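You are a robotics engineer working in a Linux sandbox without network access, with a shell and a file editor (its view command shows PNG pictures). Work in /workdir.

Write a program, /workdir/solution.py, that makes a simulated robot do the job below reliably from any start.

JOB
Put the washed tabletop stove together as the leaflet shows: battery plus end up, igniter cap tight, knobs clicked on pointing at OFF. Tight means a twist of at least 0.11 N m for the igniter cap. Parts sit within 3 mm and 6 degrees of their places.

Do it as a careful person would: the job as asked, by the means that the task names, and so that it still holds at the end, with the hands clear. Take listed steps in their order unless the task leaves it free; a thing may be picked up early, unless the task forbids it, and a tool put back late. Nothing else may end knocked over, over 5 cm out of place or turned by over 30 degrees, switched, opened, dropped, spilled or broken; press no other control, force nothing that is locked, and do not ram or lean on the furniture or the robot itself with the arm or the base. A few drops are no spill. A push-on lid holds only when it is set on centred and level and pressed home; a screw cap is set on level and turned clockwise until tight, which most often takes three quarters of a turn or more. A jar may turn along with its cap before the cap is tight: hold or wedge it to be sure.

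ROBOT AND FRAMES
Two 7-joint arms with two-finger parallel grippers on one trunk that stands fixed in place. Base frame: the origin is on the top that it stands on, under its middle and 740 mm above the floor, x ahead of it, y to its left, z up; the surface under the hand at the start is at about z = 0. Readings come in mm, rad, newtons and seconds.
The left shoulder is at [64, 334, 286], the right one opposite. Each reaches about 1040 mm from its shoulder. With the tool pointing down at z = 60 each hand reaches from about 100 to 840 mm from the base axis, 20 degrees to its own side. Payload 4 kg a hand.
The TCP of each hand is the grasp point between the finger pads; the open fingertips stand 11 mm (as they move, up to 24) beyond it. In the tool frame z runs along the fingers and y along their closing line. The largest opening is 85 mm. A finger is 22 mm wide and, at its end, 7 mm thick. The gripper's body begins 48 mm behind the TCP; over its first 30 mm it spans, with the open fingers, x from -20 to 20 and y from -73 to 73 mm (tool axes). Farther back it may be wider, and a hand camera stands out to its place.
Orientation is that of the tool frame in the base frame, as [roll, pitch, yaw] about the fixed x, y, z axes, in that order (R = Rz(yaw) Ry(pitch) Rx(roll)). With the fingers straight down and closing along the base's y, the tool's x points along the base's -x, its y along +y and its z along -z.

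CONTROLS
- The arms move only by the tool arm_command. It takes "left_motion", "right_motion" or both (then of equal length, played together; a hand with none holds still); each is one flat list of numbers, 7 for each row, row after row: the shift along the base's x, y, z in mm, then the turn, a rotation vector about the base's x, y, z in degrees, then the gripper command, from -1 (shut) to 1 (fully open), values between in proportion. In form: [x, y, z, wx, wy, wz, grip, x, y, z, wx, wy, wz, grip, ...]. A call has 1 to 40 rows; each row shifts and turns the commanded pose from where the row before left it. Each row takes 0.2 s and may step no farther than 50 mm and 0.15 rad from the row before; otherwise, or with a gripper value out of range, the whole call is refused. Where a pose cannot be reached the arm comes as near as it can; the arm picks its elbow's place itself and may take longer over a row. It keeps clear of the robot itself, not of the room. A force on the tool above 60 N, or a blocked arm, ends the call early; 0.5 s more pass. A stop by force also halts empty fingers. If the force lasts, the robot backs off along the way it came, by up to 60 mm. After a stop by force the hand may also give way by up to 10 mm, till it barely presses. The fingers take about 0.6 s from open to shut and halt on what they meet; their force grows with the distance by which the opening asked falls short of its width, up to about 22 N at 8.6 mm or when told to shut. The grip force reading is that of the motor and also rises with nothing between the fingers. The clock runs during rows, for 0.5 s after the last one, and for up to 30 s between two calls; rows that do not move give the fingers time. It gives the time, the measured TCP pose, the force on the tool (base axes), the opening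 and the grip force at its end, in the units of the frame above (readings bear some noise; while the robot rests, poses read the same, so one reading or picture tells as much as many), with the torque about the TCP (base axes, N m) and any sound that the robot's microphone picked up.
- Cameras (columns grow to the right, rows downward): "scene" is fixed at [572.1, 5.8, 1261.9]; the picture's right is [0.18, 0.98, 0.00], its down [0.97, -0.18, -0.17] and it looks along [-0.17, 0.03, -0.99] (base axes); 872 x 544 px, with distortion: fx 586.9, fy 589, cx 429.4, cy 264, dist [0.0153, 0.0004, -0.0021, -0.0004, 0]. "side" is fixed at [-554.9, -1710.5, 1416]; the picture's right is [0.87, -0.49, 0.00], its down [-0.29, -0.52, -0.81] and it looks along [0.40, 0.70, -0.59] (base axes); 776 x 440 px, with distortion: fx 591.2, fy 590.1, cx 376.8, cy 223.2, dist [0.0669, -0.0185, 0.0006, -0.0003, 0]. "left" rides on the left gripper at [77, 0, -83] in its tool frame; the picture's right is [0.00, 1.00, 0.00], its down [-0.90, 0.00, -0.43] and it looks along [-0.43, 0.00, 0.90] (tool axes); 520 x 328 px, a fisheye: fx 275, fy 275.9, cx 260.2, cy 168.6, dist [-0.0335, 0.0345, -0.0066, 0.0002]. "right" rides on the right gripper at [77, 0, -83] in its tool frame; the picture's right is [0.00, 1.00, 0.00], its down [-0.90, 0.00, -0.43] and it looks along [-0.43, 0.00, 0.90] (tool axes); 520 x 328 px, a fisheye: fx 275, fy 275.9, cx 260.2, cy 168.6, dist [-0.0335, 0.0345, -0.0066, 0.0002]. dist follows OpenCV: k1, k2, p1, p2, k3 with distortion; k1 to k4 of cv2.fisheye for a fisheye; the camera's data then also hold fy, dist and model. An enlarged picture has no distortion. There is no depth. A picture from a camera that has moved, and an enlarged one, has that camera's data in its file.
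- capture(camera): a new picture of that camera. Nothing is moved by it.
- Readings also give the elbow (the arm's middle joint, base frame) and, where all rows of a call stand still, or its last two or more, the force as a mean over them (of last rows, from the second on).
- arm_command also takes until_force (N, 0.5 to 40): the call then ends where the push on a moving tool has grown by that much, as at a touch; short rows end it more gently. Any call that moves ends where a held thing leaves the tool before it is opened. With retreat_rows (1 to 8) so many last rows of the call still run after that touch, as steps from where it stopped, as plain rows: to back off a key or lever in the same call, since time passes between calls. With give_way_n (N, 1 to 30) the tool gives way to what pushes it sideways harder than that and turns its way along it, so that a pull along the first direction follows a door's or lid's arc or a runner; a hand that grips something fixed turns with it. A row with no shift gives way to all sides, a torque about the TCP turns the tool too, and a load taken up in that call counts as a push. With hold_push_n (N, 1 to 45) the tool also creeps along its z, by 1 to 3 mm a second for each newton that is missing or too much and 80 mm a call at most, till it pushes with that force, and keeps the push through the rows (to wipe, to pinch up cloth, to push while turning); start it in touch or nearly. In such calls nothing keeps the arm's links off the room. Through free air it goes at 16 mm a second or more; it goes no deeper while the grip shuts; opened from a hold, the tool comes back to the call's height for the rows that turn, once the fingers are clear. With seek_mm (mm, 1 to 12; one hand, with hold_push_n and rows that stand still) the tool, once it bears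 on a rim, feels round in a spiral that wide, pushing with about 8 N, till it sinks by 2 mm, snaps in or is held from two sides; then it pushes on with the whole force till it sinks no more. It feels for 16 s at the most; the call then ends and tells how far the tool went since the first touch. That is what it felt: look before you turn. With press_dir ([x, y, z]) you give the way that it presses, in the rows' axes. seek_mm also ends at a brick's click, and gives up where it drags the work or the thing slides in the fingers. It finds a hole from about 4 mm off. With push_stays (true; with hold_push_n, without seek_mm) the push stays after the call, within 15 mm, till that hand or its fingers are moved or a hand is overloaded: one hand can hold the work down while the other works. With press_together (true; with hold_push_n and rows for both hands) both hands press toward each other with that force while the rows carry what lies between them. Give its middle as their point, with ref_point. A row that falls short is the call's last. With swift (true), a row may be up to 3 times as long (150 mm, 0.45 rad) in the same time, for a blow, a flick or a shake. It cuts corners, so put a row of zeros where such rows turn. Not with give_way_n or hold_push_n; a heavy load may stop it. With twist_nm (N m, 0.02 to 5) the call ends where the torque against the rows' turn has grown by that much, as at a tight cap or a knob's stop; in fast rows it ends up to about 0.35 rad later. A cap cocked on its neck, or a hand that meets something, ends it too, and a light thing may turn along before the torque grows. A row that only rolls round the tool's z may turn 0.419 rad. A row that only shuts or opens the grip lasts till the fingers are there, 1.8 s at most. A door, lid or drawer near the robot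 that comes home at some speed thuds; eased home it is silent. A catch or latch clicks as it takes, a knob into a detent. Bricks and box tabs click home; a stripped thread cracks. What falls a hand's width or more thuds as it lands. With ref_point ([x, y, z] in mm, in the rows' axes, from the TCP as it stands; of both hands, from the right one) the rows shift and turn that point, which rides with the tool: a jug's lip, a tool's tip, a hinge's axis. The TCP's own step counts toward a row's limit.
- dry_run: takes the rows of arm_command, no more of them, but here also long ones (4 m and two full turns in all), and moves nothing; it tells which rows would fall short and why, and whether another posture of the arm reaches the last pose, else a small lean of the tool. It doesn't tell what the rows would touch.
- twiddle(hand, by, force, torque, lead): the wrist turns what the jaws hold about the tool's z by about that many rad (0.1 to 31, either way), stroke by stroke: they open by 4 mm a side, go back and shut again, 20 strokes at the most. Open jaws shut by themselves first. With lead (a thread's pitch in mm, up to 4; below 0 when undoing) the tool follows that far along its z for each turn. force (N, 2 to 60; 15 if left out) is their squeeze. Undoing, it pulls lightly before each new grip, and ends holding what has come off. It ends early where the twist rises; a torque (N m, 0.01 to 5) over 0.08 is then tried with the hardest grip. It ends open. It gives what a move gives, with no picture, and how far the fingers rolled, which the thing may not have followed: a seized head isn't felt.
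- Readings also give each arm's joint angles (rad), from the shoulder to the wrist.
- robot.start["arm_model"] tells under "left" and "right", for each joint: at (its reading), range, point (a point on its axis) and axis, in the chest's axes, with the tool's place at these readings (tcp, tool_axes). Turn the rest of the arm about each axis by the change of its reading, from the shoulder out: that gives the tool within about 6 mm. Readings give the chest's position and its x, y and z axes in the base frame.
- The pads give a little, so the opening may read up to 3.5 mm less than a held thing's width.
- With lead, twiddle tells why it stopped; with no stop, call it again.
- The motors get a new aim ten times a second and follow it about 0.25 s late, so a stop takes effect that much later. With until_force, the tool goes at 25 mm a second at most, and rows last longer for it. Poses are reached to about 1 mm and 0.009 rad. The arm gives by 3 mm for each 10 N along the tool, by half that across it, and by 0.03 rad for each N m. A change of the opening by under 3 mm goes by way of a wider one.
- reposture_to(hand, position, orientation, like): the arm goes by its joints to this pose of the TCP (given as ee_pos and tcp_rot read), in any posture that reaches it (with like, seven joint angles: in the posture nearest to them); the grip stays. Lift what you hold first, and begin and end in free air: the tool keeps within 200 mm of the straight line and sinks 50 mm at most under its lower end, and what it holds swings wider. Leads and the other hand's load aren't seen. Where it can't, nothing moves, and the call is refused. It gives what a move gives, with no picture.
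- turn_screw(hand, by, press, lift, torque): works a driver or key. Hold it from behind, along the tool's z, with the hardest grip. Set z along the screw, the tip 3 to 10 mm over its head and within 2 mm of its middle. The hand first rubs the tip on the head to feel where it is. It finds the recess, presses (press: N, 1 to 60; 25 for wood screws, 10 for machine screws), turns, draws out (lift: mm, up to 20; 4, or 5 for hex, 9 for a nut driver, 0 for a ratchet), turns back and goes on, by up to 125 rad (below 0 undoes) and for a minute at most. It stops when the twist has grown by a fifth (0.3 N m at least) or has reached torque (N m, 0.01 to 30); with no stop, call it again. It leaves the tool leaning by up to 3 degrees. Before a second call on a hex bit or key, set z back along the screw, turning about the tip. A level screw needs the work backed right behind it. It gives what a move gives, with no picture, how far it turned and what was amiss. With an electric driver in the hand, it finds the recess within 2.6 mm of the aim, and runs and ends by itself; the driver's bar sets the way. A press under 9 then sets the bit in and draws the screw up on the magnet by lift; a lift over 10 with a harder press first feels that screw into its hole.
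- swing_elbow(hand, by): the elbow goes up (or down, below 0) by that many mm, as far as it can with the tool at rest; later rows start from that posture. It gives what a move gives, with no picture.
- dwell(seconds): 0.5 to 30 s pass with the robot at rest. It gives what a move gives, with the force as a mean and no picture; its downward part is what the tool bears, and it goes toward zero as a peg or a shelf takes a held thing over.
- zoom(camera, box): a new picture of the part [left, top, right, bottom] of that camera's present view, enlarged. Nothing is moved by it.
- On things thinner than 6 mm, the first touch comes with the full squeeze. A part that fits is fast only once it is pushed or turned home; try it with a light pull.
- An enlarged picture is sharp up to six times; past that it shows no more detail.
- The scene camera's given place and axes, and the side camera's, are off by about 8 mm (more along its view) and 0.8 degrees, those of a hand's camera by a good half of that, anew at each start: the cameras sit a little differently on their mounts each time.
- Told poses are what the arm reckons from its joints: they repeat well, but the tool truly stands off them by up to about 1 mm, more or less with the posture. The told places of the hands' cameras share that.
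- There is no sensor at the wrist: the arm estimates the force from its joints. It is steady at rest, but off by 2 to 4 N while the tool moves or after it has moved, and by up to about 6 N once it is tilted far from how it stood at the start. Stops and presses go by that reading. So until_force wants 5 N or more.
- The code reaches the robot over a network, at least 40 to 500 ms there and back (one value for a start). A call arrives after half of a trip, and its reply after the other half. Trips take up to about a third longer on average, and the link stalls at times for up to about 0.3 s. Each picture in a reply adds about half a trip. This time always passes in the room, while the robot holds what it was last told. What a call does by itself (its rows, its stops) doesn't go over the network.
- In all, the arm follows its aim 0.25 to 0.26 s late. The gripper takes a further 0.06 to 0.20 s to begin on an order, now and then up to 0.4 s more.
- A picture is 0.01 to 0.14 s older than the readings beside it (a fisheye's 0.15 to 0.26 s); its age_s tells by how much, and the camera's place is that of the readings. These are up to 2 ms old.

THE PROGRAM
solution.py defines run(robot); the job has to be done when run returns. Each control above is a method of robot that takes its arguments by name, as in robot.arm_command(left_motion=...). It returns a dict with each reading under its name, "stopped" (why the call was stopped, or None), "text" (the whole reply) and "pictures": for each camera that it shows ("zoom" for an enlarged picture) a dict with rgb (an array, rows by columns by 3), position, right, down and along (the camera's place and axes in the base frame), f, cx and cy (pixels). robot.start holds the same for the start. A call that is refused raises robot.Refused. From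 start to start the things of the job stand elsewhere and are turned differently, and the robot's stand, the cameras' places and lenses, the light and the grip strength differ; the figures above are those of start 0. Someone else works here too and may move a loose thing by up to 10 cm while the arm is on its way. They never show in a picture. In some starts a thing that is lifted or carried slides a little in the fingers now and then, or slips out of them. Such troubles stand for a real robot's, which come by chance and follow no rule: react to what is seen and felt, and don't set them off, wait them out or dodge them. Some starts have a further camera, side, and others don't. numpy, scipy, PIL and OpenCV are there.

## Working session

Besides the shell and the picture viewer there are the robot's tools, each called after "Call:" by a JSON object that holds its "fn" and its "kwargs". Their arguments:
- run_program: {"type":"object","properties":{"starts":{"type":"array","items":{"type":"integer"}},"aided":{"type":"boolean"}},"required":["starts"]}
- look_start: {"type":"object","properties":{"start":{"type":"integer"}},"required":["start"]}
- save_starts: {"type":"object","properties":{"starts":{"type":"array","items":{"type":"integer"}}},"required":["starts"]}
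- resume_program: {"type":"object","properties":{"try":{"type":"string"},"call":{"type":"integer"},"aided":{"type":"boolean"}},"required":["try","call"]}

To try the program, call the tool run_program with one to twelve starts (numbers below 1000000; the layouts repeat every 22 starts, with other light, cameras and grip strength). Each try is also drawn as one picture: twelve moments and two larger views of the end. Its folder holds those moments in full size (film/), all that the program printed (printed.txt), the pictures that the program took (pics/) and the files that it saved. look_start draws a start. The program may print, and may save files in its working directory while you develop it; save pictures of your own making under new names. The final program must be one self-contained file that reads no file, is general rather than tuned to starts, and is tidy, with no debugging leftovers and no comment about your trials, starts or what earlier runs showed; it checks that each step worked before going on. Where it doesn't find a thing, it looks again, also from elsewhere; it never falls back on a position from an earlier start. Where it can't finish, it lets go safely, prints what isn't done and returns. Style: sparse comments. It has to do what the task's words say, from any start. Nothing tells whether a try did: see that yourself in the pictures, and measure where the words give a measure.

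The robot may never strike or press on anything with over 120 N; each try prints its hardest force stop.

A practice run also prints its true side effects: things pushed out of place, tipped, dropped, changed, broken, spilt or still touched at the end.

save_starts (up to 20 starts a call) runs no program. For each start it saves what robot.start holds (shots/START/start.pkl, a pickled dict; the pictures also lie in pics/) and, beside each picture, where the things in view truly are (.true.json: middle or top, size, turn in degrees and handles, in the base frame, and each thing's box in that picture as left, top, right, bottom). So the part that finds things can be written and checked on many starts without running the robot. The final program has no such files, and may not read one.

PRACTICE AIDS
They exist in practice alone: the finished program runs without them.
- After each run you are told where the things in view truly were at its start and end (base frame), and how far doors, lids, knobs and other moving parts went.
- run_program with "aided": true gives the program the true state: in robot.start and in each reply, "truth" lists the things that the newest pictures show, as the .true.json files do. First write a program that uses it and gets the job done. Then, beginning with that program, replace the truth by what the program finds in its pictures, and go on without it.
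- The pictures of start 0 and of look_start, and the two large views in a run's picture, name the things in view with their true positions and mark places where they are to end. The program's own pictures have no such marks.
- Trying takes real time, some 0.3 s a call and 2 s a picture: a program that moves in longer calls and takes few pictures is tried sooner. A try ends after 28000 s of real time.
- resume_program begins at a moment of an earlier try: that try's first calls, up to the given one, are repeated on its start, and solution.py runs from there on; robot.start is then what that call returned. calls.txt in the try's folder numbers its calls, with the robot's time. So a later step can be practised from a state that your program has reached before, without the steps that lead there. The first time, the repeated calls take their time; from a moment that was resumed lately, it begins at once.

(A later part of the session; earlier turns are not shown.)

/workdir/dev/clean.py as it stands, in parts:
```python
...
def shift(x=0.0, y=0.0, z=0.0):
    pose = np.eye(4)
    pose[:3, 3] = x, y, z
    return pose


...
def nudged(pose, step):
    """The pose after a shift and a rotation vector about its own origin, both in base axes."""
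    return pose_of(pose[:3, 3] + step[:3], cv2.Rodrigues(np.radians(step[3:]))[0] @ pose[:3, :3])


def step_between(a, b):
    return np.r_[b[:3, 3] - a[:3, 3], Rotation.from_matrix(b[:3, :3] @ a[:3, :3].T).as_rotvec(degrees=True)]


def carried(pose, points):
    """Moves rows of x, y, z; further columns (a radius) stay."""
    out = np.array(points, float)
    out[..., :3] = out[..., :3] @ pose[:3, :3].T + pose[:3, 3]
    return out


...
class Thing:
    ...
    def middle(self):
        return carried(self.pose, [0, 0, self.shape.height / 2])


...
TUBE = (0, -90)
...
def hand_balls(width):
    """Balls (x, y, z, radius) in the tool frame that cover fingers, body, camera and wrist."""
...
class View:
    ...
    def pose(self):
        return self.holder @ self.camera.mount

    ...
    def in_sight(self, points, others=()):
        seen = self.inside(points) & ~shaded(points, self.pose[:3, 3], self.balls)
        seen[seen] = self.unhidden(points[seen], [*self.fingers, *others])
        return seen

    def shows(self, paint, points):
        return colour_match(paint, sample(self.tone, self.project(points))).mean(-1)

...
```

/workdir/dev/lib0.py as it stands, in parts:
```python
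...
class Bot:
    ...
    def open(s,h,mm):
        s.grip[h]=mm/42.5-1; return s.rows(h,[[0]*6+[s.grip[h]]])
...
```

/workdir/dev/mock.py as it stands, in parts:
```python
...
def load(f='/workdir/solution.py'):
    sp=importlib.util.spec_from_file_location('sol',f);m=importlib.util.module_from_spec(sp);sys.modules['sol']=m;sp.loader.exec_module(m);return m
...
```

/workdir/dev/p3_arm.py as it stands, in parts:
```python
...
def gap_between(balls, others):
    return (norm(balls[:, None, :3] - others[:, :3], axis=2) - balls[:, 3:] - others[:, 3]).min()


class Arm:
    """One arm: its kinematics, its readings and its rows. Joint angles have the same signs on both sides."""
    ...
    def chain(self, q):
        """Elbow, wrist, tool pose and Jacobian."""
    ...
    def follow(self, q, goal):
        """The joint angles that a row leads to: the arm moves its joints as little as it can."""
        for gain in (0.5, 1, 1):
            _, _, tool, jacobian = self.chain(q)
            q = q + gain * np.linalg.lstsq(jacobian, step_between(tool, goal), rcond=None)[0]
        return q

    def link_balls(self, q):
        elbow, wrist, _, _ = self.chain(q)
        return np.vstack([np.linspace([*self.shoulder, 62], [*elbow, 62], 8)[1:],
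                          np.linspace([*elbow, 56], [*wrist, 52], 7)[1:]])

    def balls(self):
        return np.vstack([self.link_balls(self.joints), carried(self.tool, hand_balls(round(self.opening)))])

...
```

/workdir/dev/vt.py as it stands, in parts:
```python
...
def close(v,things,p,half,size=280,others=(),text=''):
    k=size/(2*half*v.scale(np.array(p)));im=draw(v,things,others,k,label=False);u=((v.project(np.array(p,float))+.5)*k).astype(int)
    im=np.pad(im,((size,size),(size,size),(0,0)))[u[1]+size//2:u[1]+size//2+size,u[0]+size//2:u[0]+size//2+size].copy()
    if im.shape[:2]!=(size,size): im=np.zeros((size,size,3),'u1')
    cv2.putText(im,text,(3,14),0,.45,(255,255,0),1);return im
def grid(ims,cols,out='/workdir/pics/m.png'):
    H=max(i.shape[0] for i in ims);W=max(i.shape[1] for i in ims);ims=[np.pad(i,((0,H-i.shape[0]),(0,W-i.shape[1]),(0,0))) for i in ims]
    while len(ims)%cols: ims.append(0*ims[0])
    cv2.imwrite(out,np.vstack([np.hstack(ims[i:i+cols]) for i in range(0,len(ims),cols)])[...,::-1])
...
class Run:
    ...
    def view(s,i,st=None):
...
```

```bash
cd /workdir; sed -n 25,85p runs/013_start4/log.txt | cut -c1-260; python3 - <<'E'
import pickle,numpy as np
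np.set_printoptions(precision=2,suppress=True)
d=pickle.load(open('/workdir/runs/013_start4/tape.pkl','rb'))
for i in (40,41,48):
    n,k,r=d['tape'][i]
    print(i,n,{a:b for a,b in r.items() if a not in('pictures','truth','text')})
print(d['tape'][41][2]['text'][:1500])
E
```

```text
      drip pan [472.5 356.6   0. ] y-0.6 t0.0 s0.91
      burner cap [ 265.6 -326.7    0. ] y-0.6 t0.0 s0.95
      pan support [268.  169.1   0. ] y1.1 t0.0 s0.88
      leaflet [ 530.9 -144.5   -0.2] y-1.0 t60.1 s0.95
      burner head [ 456.  -343.3    0. ] y28.9 t0.0 s0.89
      burner head [ 169.8 -587.6    0. ] y-43.5 t0.0 s0.86
      flame ring [ 277.5 -483.1    0. ] y-0.6 t0.0 s0.96
      flame ring [ 183.5 -392.9    0. ] y-0.6 t0.0 s0.81
      burner cap [ 369.6 -464.9   -0. ] y-0.6 t0.0 s0.96
      wok ring [ 577.2 -531.4   -0. ] y-96.7 t0.0 s0.73
      igniter cap [ 442.1 -562.8    0. ] y-0.6 t0.0 s0.96
      knob [ 278.6 -719.1    0. ] y-136.9 t0.0 s0.89
      knob [ 280.5 -593.2    0. ] y-25.4 t0.0 s0.86
      holder [ 353.8 -659.7    0. ] y-0.6 t0.0 s1.00
      bezel [ 200.9 -491.     0. ] y-0.6 t0.0 s0.91
      bezel [  10.2 -643.8    0. ] y-0.6 t0.0 s0.85
      battery [ 307.1 -695.5    7. ] y37.7 t90.0 s0.68
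      pan support [585.9 170.6   0. ] y-264.9 t0.0 s0.69 
 26    51 STATE drip pan
 26    51 next_move == left drip pan [472.5 356.6   0. ] y-0.6 t0.0 s0.91 cost 0.01 lean 0 open 17 final True goal [384.  -55.1  68. ] 
 27    55     8r L  [462.3 298.2  94.2] F [-0.5 -0.5 -1.3] Tz -0.04 op 17.2  
 28    55 spot_again True drip pan [473.2 356.    0.1] y-0.6 t0.0 s0.91 sc 0.85 TRUE d[-0.8 -0.   0.1] y4.0 t0 z[0.0, 16.0] #18
 29    57     3r L  [461.6 296.8  59.7] F [-0.9  0.7 -1.4] Tz 0.06 op 17.2  
 30    59     6r L {'until_force': 8} [462.1 296.8  29.5] F [ 1.   0.3 -1.4] Tz 0.01 op 17.2  
 31    60     1r L  [462.  296.9  30.2] F [ 1.6 -0.3 -1.7] Tz -0.06 op 4.0  
 32    61     3r L  [462.  296.6  53.8] F [-0.3 -0.2 -2.3] Tz 0.02 op 4.0  
 33    64     10r R  [ 571.9 -239.5  199.9] F [-0.5  1.   0.1] Tz -0.03 op 85.2  
 34    68     15r L  [336.1 -90.4 149.9] F [ 0.5  0.1 -1.5] Tz -0.01 op 4.0  
 35    68 sight_load  drip pan sc 0.91 t0.7 slid [ 0.6  0.6  0.8 -0.4 -0.1  0.5] TRUE d[-0.8  0.5 -0. ] y-39.0 t1 z[118.0, 136.0] #19
 35    68 sight_stove [0.11, 0.2, 0.02, -0.0, 0.0, 0.01] #19
 36    70     4r L  [335.6 -89.8 127.6] F [ 0.6 -0.9 -1.8] Tz -0.05 op 4.0  
 37    72     8r L {'until_force': 8} [335.8 -90.   98.2] F [-0.3 -0.1  1. ] Tz -0.01 op 4.0  
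 37    72 lower -0.029130378018038527 
 38    73     1r L  [335.7 -90.   96.7] F [ 0.   0.1 -1.5] Tz 0.00 op 12.0  
 39    75     5r L  [336.1 -89.6 161.9] F [ 0.   0.2 -0.7] Tz 0.06 op 12.0  
 40    75 sight_stove [-0.0, 0.28, 0.04, -0.0, 0.0, -0.0] #20
 40    75 is_seated True drip pan sc 0.86 off [ 0.3  0.1 -0.1  0.   0.  -0. ] TRUE d[-0.7  0.  -0.1] y-39.0 t0 z[68.0, 84.0] #20
 40    75 STATE drip pan
 40    75 next_move == right drip pan [287.  333.5   0. ] y-0.6 t0.0 s0.92 cost 0.04 lean 0 open 17 final True goal [174.1 -60.4  68. ] 
 41    85     13r L  [454.1 260.6 200.3] F [ 0.9 -0.2 -2.2] Tz 0.01 op 12.0  
 42    90     22r R  [236.3 299.   95.4] F [-0.9 -0.4 -0.5] Tz -0.06 op 17.2  right hand out of reach, approached as far as the arm can: row 20 (row 20: the arm would meet the other arm; short by 16.0 mm and 0.017 rad)
 43    90 spot_again True drip pan [289.8 333.6   0.3] y-0.6 t0.0 s0.92 sc 0.94 TRUE d[0.8 0.6 0.3] y165.0 t0 z[0.0, 16.0] #21
 44    92     3r R  [233.9 313.2  60.2] F [-0.1  0.1 -0.3] Tz -0.01 op 17.2  
 45    94     7r R {'until_force': 8} [232.6 314.5  30.8] F [0.9 0.5 0.8] Tz 0.04 op 17.2  
 46    96     1r R  [232.7 313.7  30.3] F [-0.4  0.3  0.9] Tz 0.02 op 2.8  
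 47    97     2r R  [232.8 313.9  55.1] F [ 0.4  0.8 -2. ] Tz -0.12 op 2.8  
 48   101     4r L  [459.5 330.  200.2] F [ 1.1 -1.4 -0.4] Tz 0.02 op 12.0  
 49   102     15r R  [232.9 314.   54.2] F [0.3 0.9 0. ] Tz 0.01 op 2.8  right hand out of reach, approached as far as the arm can: row 1 (row 1: the arm would meet the other arm; short by 27.0 mm and 0.0 rad)
 50   102 sight_load  drip pan sc 0.72 t0.8 slid [-0.4 -0.3  1.2  0.7 -0.   0.1] TRUE d[1.4 0.4 0.1] y166.0 t1 z[22.0, 40.0] #22
 50   102 sight_stove [0.0, 0.0, 0.0, 0.0, 0.0, 0.0] #22
 51   112     37r R  [166.7  85.5 119.7] F [-0.3  1.2  0. ] Tz -0.12 op 2.8 STOP stopped in row 27 (right hand): the arm was blocked; the com stops so far: 1
 52   120     40r R {'until_force': 8} [115.8 -75.6 120.8] F [1.4 5.  1.4] Tz 0.25 op 2.8  stops so far: 1
 53   122     6r R {'until_force': 8} [115.6 -74.1 109.3] F [ 0.4  1.8 -1.1] Tz -0.02 op 2.8 STOP stopped in row 5 (right hand): the force on the tool changed stops so far: 1
 53   122 lower 10.993877789726469 
 54   124     7r R  [117.1 -79.7 141.9] F [-1.  -0.2 -1.6] Tz -0.01 op 2.8  stops so far: 1
 55   124 sight_load  drip pan sc 0.90 t3.7 slid [ 1.2 -0.4  0.1  0.5  3.8 -0.4] TRUE d[ 0.3 -0.2  0.6] y166.0 t4 z[107.0, 134.0] #23
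 55   124 sight_stove [0.3, -0.14, 0.05, 0.0, 0.0, 0.0] #23
 56   126     4r R  [118.  -80.2 127.6] F [-1.2  1.2  0.1] Tz -0.10 op 2.8  stops so far: 1
 57   128     8r R {'until_force': 8} [117.6 -78.9 109.6] F [-0.6  1.5  0.4] Tz -0.11 op 2.8 STOP stopped in row 7 (right hand): the force on the tool changed stops so far: 1
 57   128 lower 12.176819578195861 
 58   138     3r R {'hold_push_n': 9, 'seek_mm': 3, 'press_dir': [0, 0, -1]} [118.3 -75.8 102.3] F [0.  1.6 1.4] Tz -0.03 op 2.8 STOP stopped in row 3 (right hand): it sank and bears again, or i the right tool went since the first touch: [0.8, 3.1, -6.7] | sto
40 arm_command {'stopped': None, 'time_s': 84.8, 'left_ee_pos': [454.1, 260.6, 200.3], 'left_tcp_rot': [3.14, 0.0, -0.169], 'left_contact_force': [0.9, -0.2, -2.2], 'left_mean force': [0.31, 0.4, -1.99], 'left_wrist_torque': [0.1, 0.26, 0.01], 'left_opening': 12.0, 'left_grip_force': 0.1, 'left_joint angles': [0.81, 0.422, 0.885, 1.845, -0.375, 1.052, 0.391], 'left_elbow': [187.0, 207.0, 667.9], 'right_ee_pos': [571.9, -239.0, 200.0], 'right_tcp_rot': [3.138, 0.0, 0.173], 'right_contact_force': [-1.0, 1.3, 0.3], 'right_mean force': [-0.83, 1.39, 0.28], 'right_wrist_torque': [-0.22, -0.3, -0.06], 'right_opening': 85.2, 'right_grip_force': 0.0, 'right_joint angles': [0.295, 0.586, 0.199, 1.407, -0.115, 1.161, 0.093], 'right_elbow': [285.0, -267.0, 635.9], "left joints allow a turn about the tool's z of": [4.189, -4.189], 'chest position': [0.1, 0.0, 285.9], 'chest axes': [[1.0, 0.0, 0.0], [0.0, 1.0, 0.0], [0.0, 0.0, 1.0]]}
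41 arm_command {'stopped': None, 'time_s': 89.6, 'left_ee_pos': [454.2, 260.3, 200.2], 'left_tcp_rot': [3.141, 0.0, -0.169], 'left_contact_force': [1.0, -0.2, -2.2], 'left_wrist_torque': [0.08, 0.27, 0.06], 'left_opening': 12.0, 'left_grip_force': 0.1, 'left_joint angles': [0.81, 0.422, 0.885, 1.843, -0.375, 1.052, 0.389], 'left_elbow': [187.0, 207.0, 667.9], 'right_ee_pos': [236.3, 299.0, 95.4], 'right_tcp_rot': [3.142, -0.004, 1.885], 'right_contact_force': [-0.9, -0.4, -0.5], 'right_wrist_torque': [0.01, -0.27, -0.06], 'right_opening': 17.2, 'right_grip_force': 0.1, 'right_joint angles': [1.208, 1.025, -0.234, 0.897, 0.209, 1.237, 0.485], 'right_elbow': [193.1, 3.0, 506.2], 'right hand out of reach, approached as far as the arm can': 'row 20 (row 20: the arm would meet the other arm; short by 16.0 mm and 0.017 rad)', "right joints allow a turn about the tool's z of": [4.014, -2.793], 'chest position': [0.1, 0.0, 285.9], 'chest axes': [[1.0, 0.0, 0.0], [0.0, 1.0, 0.0], [0.0, 0.0, 1.0]]}
48 arm_command {'stopped': None, 'time_s': 101.6, 'left_ee_pos': [459.6, 329.9, 200.3], 'left_tcp_rot': [-3.141, 0.0, 0.0], 'left_contact_force': [1.0, -1.6, -0.8], 'left_wrist_torque': [0.31, 0.34, 0.04], 'left_opening': 12.0, 'left_grip_force': 0.1, 'left_joint angles': [0.658, 0.429, 0.918, 1.847, -0.389, 1.058, 0.412], 'left_elbow': [206.9, 226.0, 666.1], 'right_ee_pos': [232.9, 314.0, 54.2], 'right_tcp_rot': [-3.14, 0.0, 1.908], 'right_contact_force': [0.3, 0.9, 0.0], 'right_wrist_torque': [-0.17, 0.06, 0.01], 'right_opening': 2.8, 'right_grip_force': 33.0, 'right_joint angles': [1.353, 1.094, 0.131, 0.85, -0.124, 1.204, 0.66], 'right_elbow': [145.9, 34.0, 477.8], 'right hand out of reach, approached as far as the arm can': 'row 1 (row 1: the arm would meet the other arm; short by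 27.0 mm and 0.0 rad)', "right joints allow a turn about the tool's z of": [4.014, -2.618], 'chest position': [0.1, 0.0, 285.9], 'chest axes': [[1.0, 0.0, 0.0], [0.0, 1.0, 0.0], [0.0, 0.0, 1.0]]}
time_s: 89.6
left_ee_pos: [454.2, 260.3, 200.2]
left_tcp_rot: [3.141, 0.0, -0.169]
left_contact_force: [1.0, -0.2, -2.2]
left_wrist_torque: [0.08, 0.27, 0.06]
left_opening: 12.0
left_grip_force: 0.1
left_joint angles: [0.81, 0.422, 0.885, 1.843, -0.375, 1.052, 0.389]
left_elbow: [187.0, 207.0, 667.9]
right_ee_pos: [236.3, 299.0, 95.4]
right_tcp_rot: [3.142, -0.004, 1.885]
right_contact_force: [-0.9, -0.4, -0.5]
right_wrist_torque: [0.01, -0.27, -0.06]
right_opening: 17.2
right_grip_force: 0.1
right_joint angles: [1.208, 1.025, -0.234, 0.897, 0.209, 1.237, 0.485]
right_elbow: [193.1, 3.0, 506.2]
right hand out of reach, approached as far as the arm can: row 20 (row 20: the arm would meet the other arm; short by 16.0 mm and 0.017 rad)
right joints allow a turn about the tool's z of: [4.014, -2.793]
chest position: [0.1, 0.0, 285.9]
chest axes: [[1.0, 0.0, 0.0], [0.0, 1.0, 0.0], [0.0, 0.0, 1.0]]
```

View /workdir/shots/4/pics/000_scene.png

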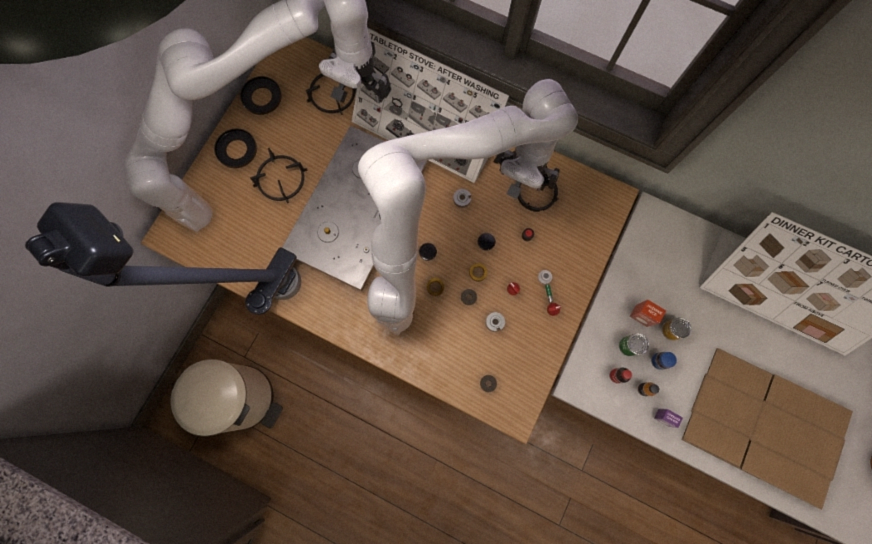

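```bash
cd /workdir; cat dev/d1.py; cat > /tmp/g.py <<'E'
exec(open('/workdir/dev/vt.py').read())
d=pickle.load(open('/workdir/runs/013_start4/tape.pkl','rb'))
for i in (41,43,44,46,47,48,50):
    n,k,r=d['tape'][i]
    L,R=[Arm(None,r,x) for x in ('left','right')]
    a,b=L.balls(),R.balls()
    D=norm(a[:,None,:3]-b[:,:3],axis=2)-a[:,3:]-b[:,3]
    i1,i2=np.unravel_index(D.argmin(),D.shape)
    print(i,D.min(),a[i1],b[i2], 'elbow model',L.chain(L.joints)[0],r['left_elbow'], 'tool err', step_between(R.chain(R.joints)[2],R.tool))
    if i in(41,48):
        rows=np.reshape(k['right_motion'],(-1,7)); row=rows[19 if i==41 else 0]
        T=nudged(R.tool,row[:6]);q=R.follow(R.joints,T)
        b=np.vstack([R.link_balls(q),carried(T,hand_balls(17))]);print('   refused row',row,gap_between(a,b))
E
python3 /tmp/g.py
```

```text
import sys
N_=list(map(int,sys.argv[1:]));sys.argv=sys.argv[:1]
src=open('/workdir/dev/plan_test.py').read().split('for n in (map')[0]
exec(src)
def why(room,arm,q,poses,balls):
    fixed=room.tall_things();out=[]
    for tool in poses:
        q=arm.posture(tool)
        out.append('%d,%d,%d s%.1f a%d h%d'%(*tool[:3,3],arm.strain(tool),room.gap(arm.link_balls(q),among=fixed),room.gap(m.carried(tool,balls),among=fixed+[room.pillars])))
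    print('  ',' | '.join(out[::3]))
tr=J.travel
def travel(s,arm,goal,load=None):
    try: tr(s,arm,goal,load)
    except m.Trouble:
        print(arm.name,arm.tool[:3,3],arm.joints,goal[:3,3],arm.posture(goal),s.room.corner);o=m.rehearse;m.rehearse=why;s.route(arm,goal,load);m.rehearse=o;raise
J.travel=travel
for n in N_:
    r=Mock(m,n);j=J(r);j.n=n;j.log=[];j.held=None;j.find_everything()
    try:
        for kind,seat in m.STEPS:
            if not [t for t in j.room.of_kind(kind) if not t.fitted]: continue
            for _ in range(4):
                if j.attempt(kind,seat): break
    except m.Trouble as e: print(n,e)
41 10.781889279351041 [110.93 276.5  450.32  62.  ] [229.52 250.31 418.9   52.67] elbow model [178.84 205.17 669.68] [187.0, 207.0, 667.9] tool err [-1.07 -0.81  3.07  0.08 -0.01 -0.01]
   refused row [-12.99  31.85  -3.    -0.     0.01   2.84  -0.6 ] -4.380964593463041
43 1.966730062979046 [110.93 276.5  450.32  62.  ] [204.55 219.48 408.57  53.33] elbow model [178.84 205.17 669.68] [187.0, 207.0, 667.9] tool err [-1.61  0.48 -2.39 -0.12  0.06  0.08]
44 10.052624380631492 [110.93 276.5  450.32  62.  ] [202.16 221.75 383.98  53.33] elbow model [178.84 205.17 669.68] [187.0, 207.0, 667.9] tool err [-1.01  1.5  -1.3   0.09 -0.02  0.09]
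46 1.9901365347819464 [110.93 276.5  450.32  62.  ] [202.89 220.49 403.72  53.33] elbow model [178.84 205.17 669.68] [187.0, 207.0, 667.9] tool err [-1.1   1.41 -1.52  0.1   0.08  0.01]
47 -0.6570614923633897 [119.35 284.13 449.8   62.  ] [202.89 220.49 403.72  53.33] elbow model [198.49 222.96 668.47] [206.9, 226.0, 666.1] tool err [-1.19  0.93 -2.42 -0.    0.11  0.01]
48 -0.6570614923633897 [119.35 284.13 449.8   62.  ] [202.89 220.49 403.72  53.33] elbow model [198.49 222.96 668.47] [206.9, 226.0, 666.1] tool err [-1.19  0.93 -2.42 -0.    0.11  0.01]
   refused row [-0.1  -0.1  27.26  0.    0.    0.   -1.  ] -7.090341407995091
50 128.58984332297376 [ 99.57 299.42 395.13  62.  ] [160.19 109.06 296.98  32.  ] elbow model [198.49 222.96 668.47] [206.9, 226.0, 666.1] tool err [  4.88 -14.19  11.6   -0.     0.06  -0.02]
```

```bash
cd /workdir; sed -i 's/room.tall_things()/room.tall_things(arm)/' dev/d1.py; cat dev/p1_geom.py dev/p2_vision.py dev/p3_arm.py dev/p4_scene.py dev/p5_job.py > dev/clean.py; (timeout 500 python3 dev/d1.py 3 7 > /tmp/a.txt 2>&1 & timeout 500 python3 dev/d1.py 8 9 > /tmp/b.txt 2>&1; wait); cat /tmp/a.txt /tmp/b.txt | cut -c1-420
```

```text
left [196.81 705.88 200.  ] [ 0.52  0.5   1.02  1.82 -0.48  1.09  0.49] [ 154.   -242.     88.46] [-1.41  0.84  0.    1.29 -0.    1.01 -0.17] [693.5  822.99]
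   215,674,196 s0.0 a96 h51 | 248,578,187 s0.5 a192 h156 | 297,496,174 s0.6 a270 h244 | 340,404,197 s0.8 a267 h212 | 348,303,197 s0.8 a265 h161 | 321,205,197 s0.8 a255 h161 | 262,122,164 s0.5 a237 h161 | 213,50,157 s0.0 a209 h105 | 213,-45,129 s0.0 a178 h102 | 194,-144,93 s0.0 a129 h93 | 153,-242,88 s0.0 a28 h0
   220,685,196 s0.0 a85 h40 | 277,616,187 s0.0 a154 h118 | 338,541,175 s0.0 a229 h198 | 388,450,172 s0.0 a252 h171 | 409,349,197 s0.1 a232 h148 | 399,246,197 s0.1 a241 h157 | 360,150,172 s0.0 a259 h184 | 295,70,164 s0.0 a233 h188 | 238,0,164 s0.0 a201 h129 | 224,-91,129 s0.0 a175 h133 | 188,-182,91 s0.0 a95 h63
   225,696,196 s0.0 a74 h29 | 306,654,187 s0.0 a116 h79 | 380,586,176 s0.0 a184 h153 | 434,496,165 s0.0 a206 h140 | 464,396,155 s0.0 a176 h81 | 468,291,164 s0.0 a173 h81 | 445,189,164 s0.0 a196 h103 | 397,96,164 s0.0 a244 h151 | 327,18,164 s0.0 a233 h214 | 262,-54,157 s0.0 a196 h160 | 221,-150,95 s0.0 a141 h112 | 153,-242,88 s0.0 a28 h0
   225,699,196 s0.0 a71 h26 | 308,668,187 s0.0 a102 h65 | 385,617,178 s0.0 a153 h120 | 451,549,169 s0.0 a190 h150 | 502,465,165 s0.0 a138 h74 | 535,370,190 s0.0 a105 h36 | 548,266,190 s0.0 a93 h24 | 537,160,190 s0.0 a103 h35 | 503,55,165 s0.0 a138 h58 | 467,-11,129 s0.0 a174 h78 | 394,-100,109 s0.0 a222 h146 | 302,-175,100 s0.0 a185 h167 | 193,-229,91 s0.0 a65 h45
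   230,707,196 s0.0 a63 h18 | 335,693,187 s0.0 a77 h41 | 420,631,177 s0.0 a139 h107 | 478,543,168 s0.0 a162 h121 | 515,444,165 s0.0 a125 h60 | 529,339,190 s0.0 a111 h40 | 520,233,190 s0.0 a121 h49 | 486,133,164 s0.0 a154 h68 | 432,43,164 s0.0 a209 h122 | 358,-32,164 s0.0 a237 h186 | 286,-99,114 s0.0 a207 h191 | 229,-174,95 s0.0 a128 h105 | 153,-242,88 s0.0 a28 h0
   224,715,197 s0.0 a55 h10 | 313,730,190 s0.0 a40 h0 | 411,726,184 s0.0 a44 h9 | 483,648,175 s0.0 a122 h91 | 538,557,166 s0.0 a102 h60 | 574,457,230 s0.0 a66 h18 | 589,351,255 s0.0 a51 h0 | 583,245,230 s0.0 a58 h6 | 555,142,205 s0.0 a85 h31 | 508,47,190 s0.0 a133 h66 | 442,-36,129 s0.0 a198 h98 | 361,-105,107 s0.0 a218 h173 | 279,-170,99 s0.0 a169 h150 | 187,-226,91 s0.0 a63 h40
3 the left arm finds no free way
left [193.49  45.56 154.46] [-1.27  0.24  0.16  2.15 -0.06  0.75  0.15] [ 154.   -242.    103.92] [-1.41  0.82  0.    1.28  0.    1.04 -1.7 ] [693.5  746.98]
   193,45,165 s0.2 a201 h88 | 197,-31,165 s0.0 a180 h100 | 190,-110,130 s0.0 a158 h129 | 172,-189,113 s0.0 a86 h63
   193,45,165 s0.2 a201 h88 | 219,-47,165 s0.0 a182 h121 | 191,-58,133 s0.0 a167 h108 | 162,-67,130 s0.0 a154 h82 | 145,-105,130 s0.0 a139 h72 | 152,-207,105 s0.0 a58 h29
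   193,45,165 s0.2 a201 h88 | 188,4,165 s0.0 a189 h82 | 163,-4,130 s0.0 a158 h64 | 138,-11,130 s0.0 a135 h52 | 138,-78,130 s0.0 a138 h54 | 149,-176,105 s0.0 a82 h58
   193,45,165 s0.2 a201 h88 | 224,-43,165 s0.0 a185 h122 | 232,-107,142 s0.0 a176 h156 | 199,-118,130 s0.0 a161 h128 | 165,-127,123 s0.0 a136 h103 | 155,-186,107 s0.0 a78 h52
   193,45,165 s0.2 a201 h88 | 226,-41,165 s0.0 a186 h123 | 256,-128,148 s0.0 a186 h155 | 241,-167,138 s0.0 a150 h118 | 204,-179,124 s0.0 a115 h92 | 166,-189,111 s0.0 a82 h58
   193,45,165 s0.2 a201 h88 | 166,60,142 s0.2 a172 h63 | 145,53,130 s0.0 a148 h45 | 125,47,130 s0.0 a127 h35 | 128,-17,130 s0.0 a125 h35 | 140,-113,130 s0.0 a136 h72 | 151,-209,104 s0.0 a56 h26
7 the left arm finds no free way
left [252.84 559.81 190.  ] [ 0.61  0.15  0.3   2.13 -0.06  0.87  0.07] [ 132.   -212.     88.46] [-1.44  0.78  0.    1.44 -0.    0.93 -0.25] [710.39 811.99]
   274,534,185 s0.6 a225 h192 | 324,449,197 s0.8 a267 h238 | 349,350,197 s0.8 a266 h201 | 338,249,197 s0.8 a263 h161 | 293,157,172 s0.6 a248 h161 | 218,87,164 s0.5 a223 h124 | 191,8,129 s0.0 a184 h69 | 179,-85,104 s0.0 a156 h92 | 147,-180,90 s0.0 a73 h33
   279,552,186 s0.4 a207 h174 | 359,510,175 s0.0 a249 h202 | 399,416,197 s0.1 a259 h161 | 409,315,197 s0.1 a248 h148 | 390,216,197 s0.1 a263 h165 | 344,125,164 s0.0 a258 h195 | 273,52,164 s0.0 a223 h165 | 212,-15,129 s0.0 a185 h94 | 184,-115,94 s0.0 a149 h111 | 131,-212,88 s0.0 a39 h0
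   276,549,186 s0.5 a210 h176 | 344,505,175 s0.1 a254 h214 | 401,441,197 s0.0 a256 h164 | 443,359,197 s0.0 a214 h119 | 465,263,197 s0.0 a193 h100 | 461,159,164 s0.0 a197 h89 | 429,53,164 s0.0 a228 h122 | 370,-45,164 s0.0 a235 h181 | 329,-90,127 s0.0 a219 h209 | 249,-155,98 s0.0 a156 h137 | 131,-212,88 s0.0 a39 h0
   282,562,187 s0.3 a197 h164 | 378,551,178 s0.0 a208 h178 | 442,477,167 s0.0 a215 h123 | 467,374,197 s0.0 a190 h99 | 465,267,197 s0.0 a193 h100 | 435,165,164 s0.0 a222 h112 | 380,74,164 s0.0 a255 h166 | 303,0,164 s0.0 a221 h193 | 231,-67,129 s0.0 a182 h130 | 180,-156,93 s0.0 a111 h76
   284,569,187 s0.3 a190 h156 | 388,580,180 s0.0 a179 h148 | 479,541,172 s0.0 a178 h123 | 516,442,190 s0.0 a142 h64 | 529,338,190 s0.0 a128 h40 | 519,232,190 s0.0 a138 h49 | 486,132,164 s0.0 a171 h68 | 431,42,164 s0.0 a226 h121 | 358,-33,164 s0.0 a237 h189 | 269,-90,102 s0.0 a200 h172 | 208,-156,95 s0.0 a129 h101 | 131,-212,88 s0.0 a39 h0
   281,572,188 s0.3 a187 h153 | 375,599,182 s0.0 a160 h128 | 478,606,177 s0.0 a153 h124 | 545,541,180 s0.0 a112 h68 | 578,441,255 s0.0 a80 h31 | 589,337,255 s0.0 a68 h16 | 581,233,230 s0.0 a77 h25 | 551,132,204 s0.0 a106 h33 | 503,39,190 s0.0 a155 h69 | 437,-42,129 s0.0 a220 h107 | 356,-109,108 s0.0 a216 h188 | 265,-162,100 s0.0 a164 h145 | 166,-202,91 s0.0 a66 h35
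8 the left arm finds no free way
left [210.   589.81 190.  ] [ 0.11  0.28  1.13  2.13 -0.31  0.92  0.38] [  38.   -206.     88.46] [-1.61  0.76  0.    1.48  0.    0.91 -1.44] [693.5  706.99]
   232,572,186 s0.6 a82 h43 | 287,509,175 s0.6 a145 h111 | 336,418,161 s0.4 a236 h204 | 349,316,197 s0.8 a265 h169 | 326,216,197 s0.8 a257 h176 | 270,130,197 s0.8 a241 h179 | 188,69,164 s0.5 a202 h108 | 146,-3,129 s0.0 a142 h62 | 114,-93,129 s0.0 a119 h48 | 60,-179,90 s0.0 a54 h31
   241,584,186 s0.4 a70 h31 | 334,546,175 s0.0 a108 h74 | 386,455,164 s0.0 a199 h167 | 409,353,152 s0.0 a232 h139 | 400,249,197 s0.1 a240 h163 | 361,152,197 s0.1 a260 h193 | 295,71,172 s0.0 a233 h217 | 208,13,164 s0.0 a197 h124 | 152,-62,129 s0.0 a148 h67 | 92,-152,104 s0.0 a86 h60
   235,582,186 s0.5 a72 h33 | 308,546,177 s0.1 a108 h74 | 374,487,167 s0.0 a167 h134 | 425,410,158 s0.0 a216 h139 | 455,316,148 s0.0 a185 h97 | 461,213,139 s0.0 a179 h80 | 439,106,139 s0.0 a201 h97 | 408,37,164 s0.0 a232 h134 | 338,-57,164 s0.0 a228 h193 | 242,-134,164 s0.0 a178 h146 | 185,-164,131 s0.0 a117 h93 | 125,-187,97 s0.0 a60 h39
   241,595,187 s0.3 a59 h19 | 345,592,178 s0.0 a62 h27 | 420,524,168 s0.0 a130 h97 | 458,425,159 s0.0 a182 h121 | 469,320,149 s0.0 a171 h86 | 453,215,164 s0.0 a187 h100 | 411,118,164 s0.0 a230 h134 | 345,35,164 s0.0 a243 h188 | 260,-27,164 s0.0 a201 h170 | 180,-80,139 s0.0 a159 h99 | 118,-148,129 s0.0 a103 h68 | 38,-206,88 s0.0 a29 h1
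   237,601,187 s0.3 a53 h13 | 327,623,181 s0.0 a31 h-4 | 429,620,175 s0.0 a34 h0 | 485,529,166 s0.0 a125 h92 | 519,428,158 s0.0 a121 h80 | 529,322,190 s0.0 a111 h54 | 516,216,165 s0.0 a125 h47 | 478,116,138 s0.0 a162 h63 | 419,27,164 s0.0 a222 h125 | 341,-46,164 s0.0 a231 h191 | 249,-100,164 s0.0 a184 h171 | 163,-151,129 s0.0 a117 h88 | 71,-195,90 s0.0 a39 h14
   237,606,188 s0.3 a48 h8 | 331,643,182 s0.0 a11 h-25 | 438,658,177 s0.0 a-3 h-38 | 516,598,170 s0.0 a56 h22 | 561,500,180 s0.0 a79 h45 | 585,395,255 s0.0 a55 h19 | 588,288,255 s0.0 a53 h12 | 569,182,255 s0.0 a72 h28 | 528,82,190 s0.0 a112 h45 | 468,-7,140 s0.0 a172 h70 | 392,-82,164 s0.0 a229 h147 | 302,-141,164 s0.0 a205 h178 | 204,-181,100 s0.0 a108 h88 | 105,-202,93 s0.0 a39 h16
9 the left arm finds no free way
```

```bash
cd /workdir; grep -n "battery" runs/013_start0/log.txt | cut -c1-220 | head -12;  grep -n "battery" runs/013_start10/log.txt | cut -c1-220 | head -10
```

```text
1:  2     0 take_in scene missing ['drip pan', 'pan support', 'wok ring', 'bezel', 'knob', 'battery'] #0
35:      battery [ 439.8 -339.4   -0. ] y-0.1 t0.0 s0.85
273:195   328 STATE battery
274:195   328 next_move == right battery [ 439.8 -339.4   -0. ] y-0.1 t0.0 s0.85 cost 0.29 lean 0 open 30 final True goal [238.5 122.4  58. ] 
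276:197   334 spot_again True battery [ 437.6 -339.2   -0. ] y-0.1 t0.0 s0.85 sc 0.96 TRUE d[-0.4  0.8 -0. ] y-166.0 t0 z[0.0, 50.0] #52
283:203   344 sight_load  battery sc 0.95 t0.2 slid [ 0.1  0.3 -0.2 -0.3 -0.   0.2] TRUE d[-0.5 -0.2  0.3] y-105.0 t0 z[120.0, 170.0] #53
291:208   351 is_seated False battery sc 0.14 off [-0.4  0.  -0.  -0.4  0.4  0. ] TRUE d[-0.7 -0.4 -0. ] y-108.0 t0 z[52.0, 102.0] #54
292:208   351 STATE battery
293:208   351 next_move == right battery [238.2 122.4  52. ] y60.9 t0.5 s0.85 cost 0.44 lean 1 open 30 final True goal [238.5 122.4  58. ] 
295:210   354 spot_again False battery [238.2 122.4  52. ] y60.9 t0.5 s0.85 sc 0.13 TRUE d[-0.7 -0.4 -0. ] y-108.0 t0 z[52.0, 102.0] #55
296:210   354 TROUBLE the battery is no longer where it was
299:213   357 take_in right missing ['battery'] #56
38:      battery [ 262.1 -308.4   -0. ] y0.2 t0.0 s0.88
252:179   312 STATE battery
253:179   312 next_move == right battery [ 262.1 -308.4   -0. ] y0.2 t0.0 s0.88 cost 0.93 lean 22 open 30 final True goal [237.4 215.1  58. ] 
255:181   316 spot_again True battery [ 261.4 -308.5   -0. ] y0.2 t0.0 s0.88 sc 0.99 TRUE d[ 0.4 -0.5 -0. ] y97.0 t0 z[0.0, 50.0] #53
263:188   330 sight_load  battery sc 0.96 t0.1 slid [-0.3  0.1  0.3 -0.3  0.  -0.5] TRUE d[-0.   0.3  0.1] y97.0 t0 z[121.0, 171.0] #54
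271:193   337 is_seated False battery sc 0.15 off [ 0.6 -0.3 -0.2 -0.5  0.3  0. ] TRUE d[ 0.  -0.9 -0.2] y98.0 t0 z[52.0, 102.0] #55
272:193   337 STATE battery
273:193   337 next_move == right battery [237.9 214.9  51.8] y0.7 t0.6 s0.88 cost 0.46 lean 1 open 30 final True goal [237.4 215.1  58. ] 
275:195   341 spot_again False battery [237.9 214.9  51.8] y0.7 t0.6 s0.88 sc 0.56 TRUE d[ 0.  -0.9 -0.2] y98.0 t0 z[52.0, 102.0] #56
276:195   341 TROUBLE the battery is no longer where it was
```

```bash
cd /workdir; cat > /tmp/g.py <<'E'
exec(open('/workdir/dev/vt.py').read())
ims=[]
for run,i in (('013_start0',54),('013_start10',55)):
    r=Run(run);v=r.view(i);st=[t for t in v.things if t.kind=='stove'][0]
    b=Thing('battery',st.pose@shift(*TUBE,52))
    for name,p in b.shape.paints:
        p=carried(b.pose,p);s=v.in_sight(p,[b,st]);print(name,p[s][:,2],v.shows(name,p[s]) if s.any() else None)
    ims+=[close(v,[],b.middle()+[0,0,15],30,420),close(v,[b,st],b.middle()+[0,0,15],30,420,[b,st])]
grid(ims,4)
E
python3 /tmp/g.py
```

```text
green [77. 77. 82. 82.] 0.0
bare [ 91.   91.   91.   91.   91.   91.   91.   97.   97.   97.   97.   97.   97.   97.  100.3 100.3 100.3 100.3 100.3 100.3 100.3 100.3 100.3 100.3 100.3 100.3] 1.0
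green [82. 82.] 0.0
bare [ 91.   91.   91.   91.   91.   91.   91.   97.   97.   97.   97.   97.   97.   97.  100.3 100.3 100.3 100.3 100.3 100.3 100.3 100.3 100.3 100.3 100.3 100.3] 1.0
```

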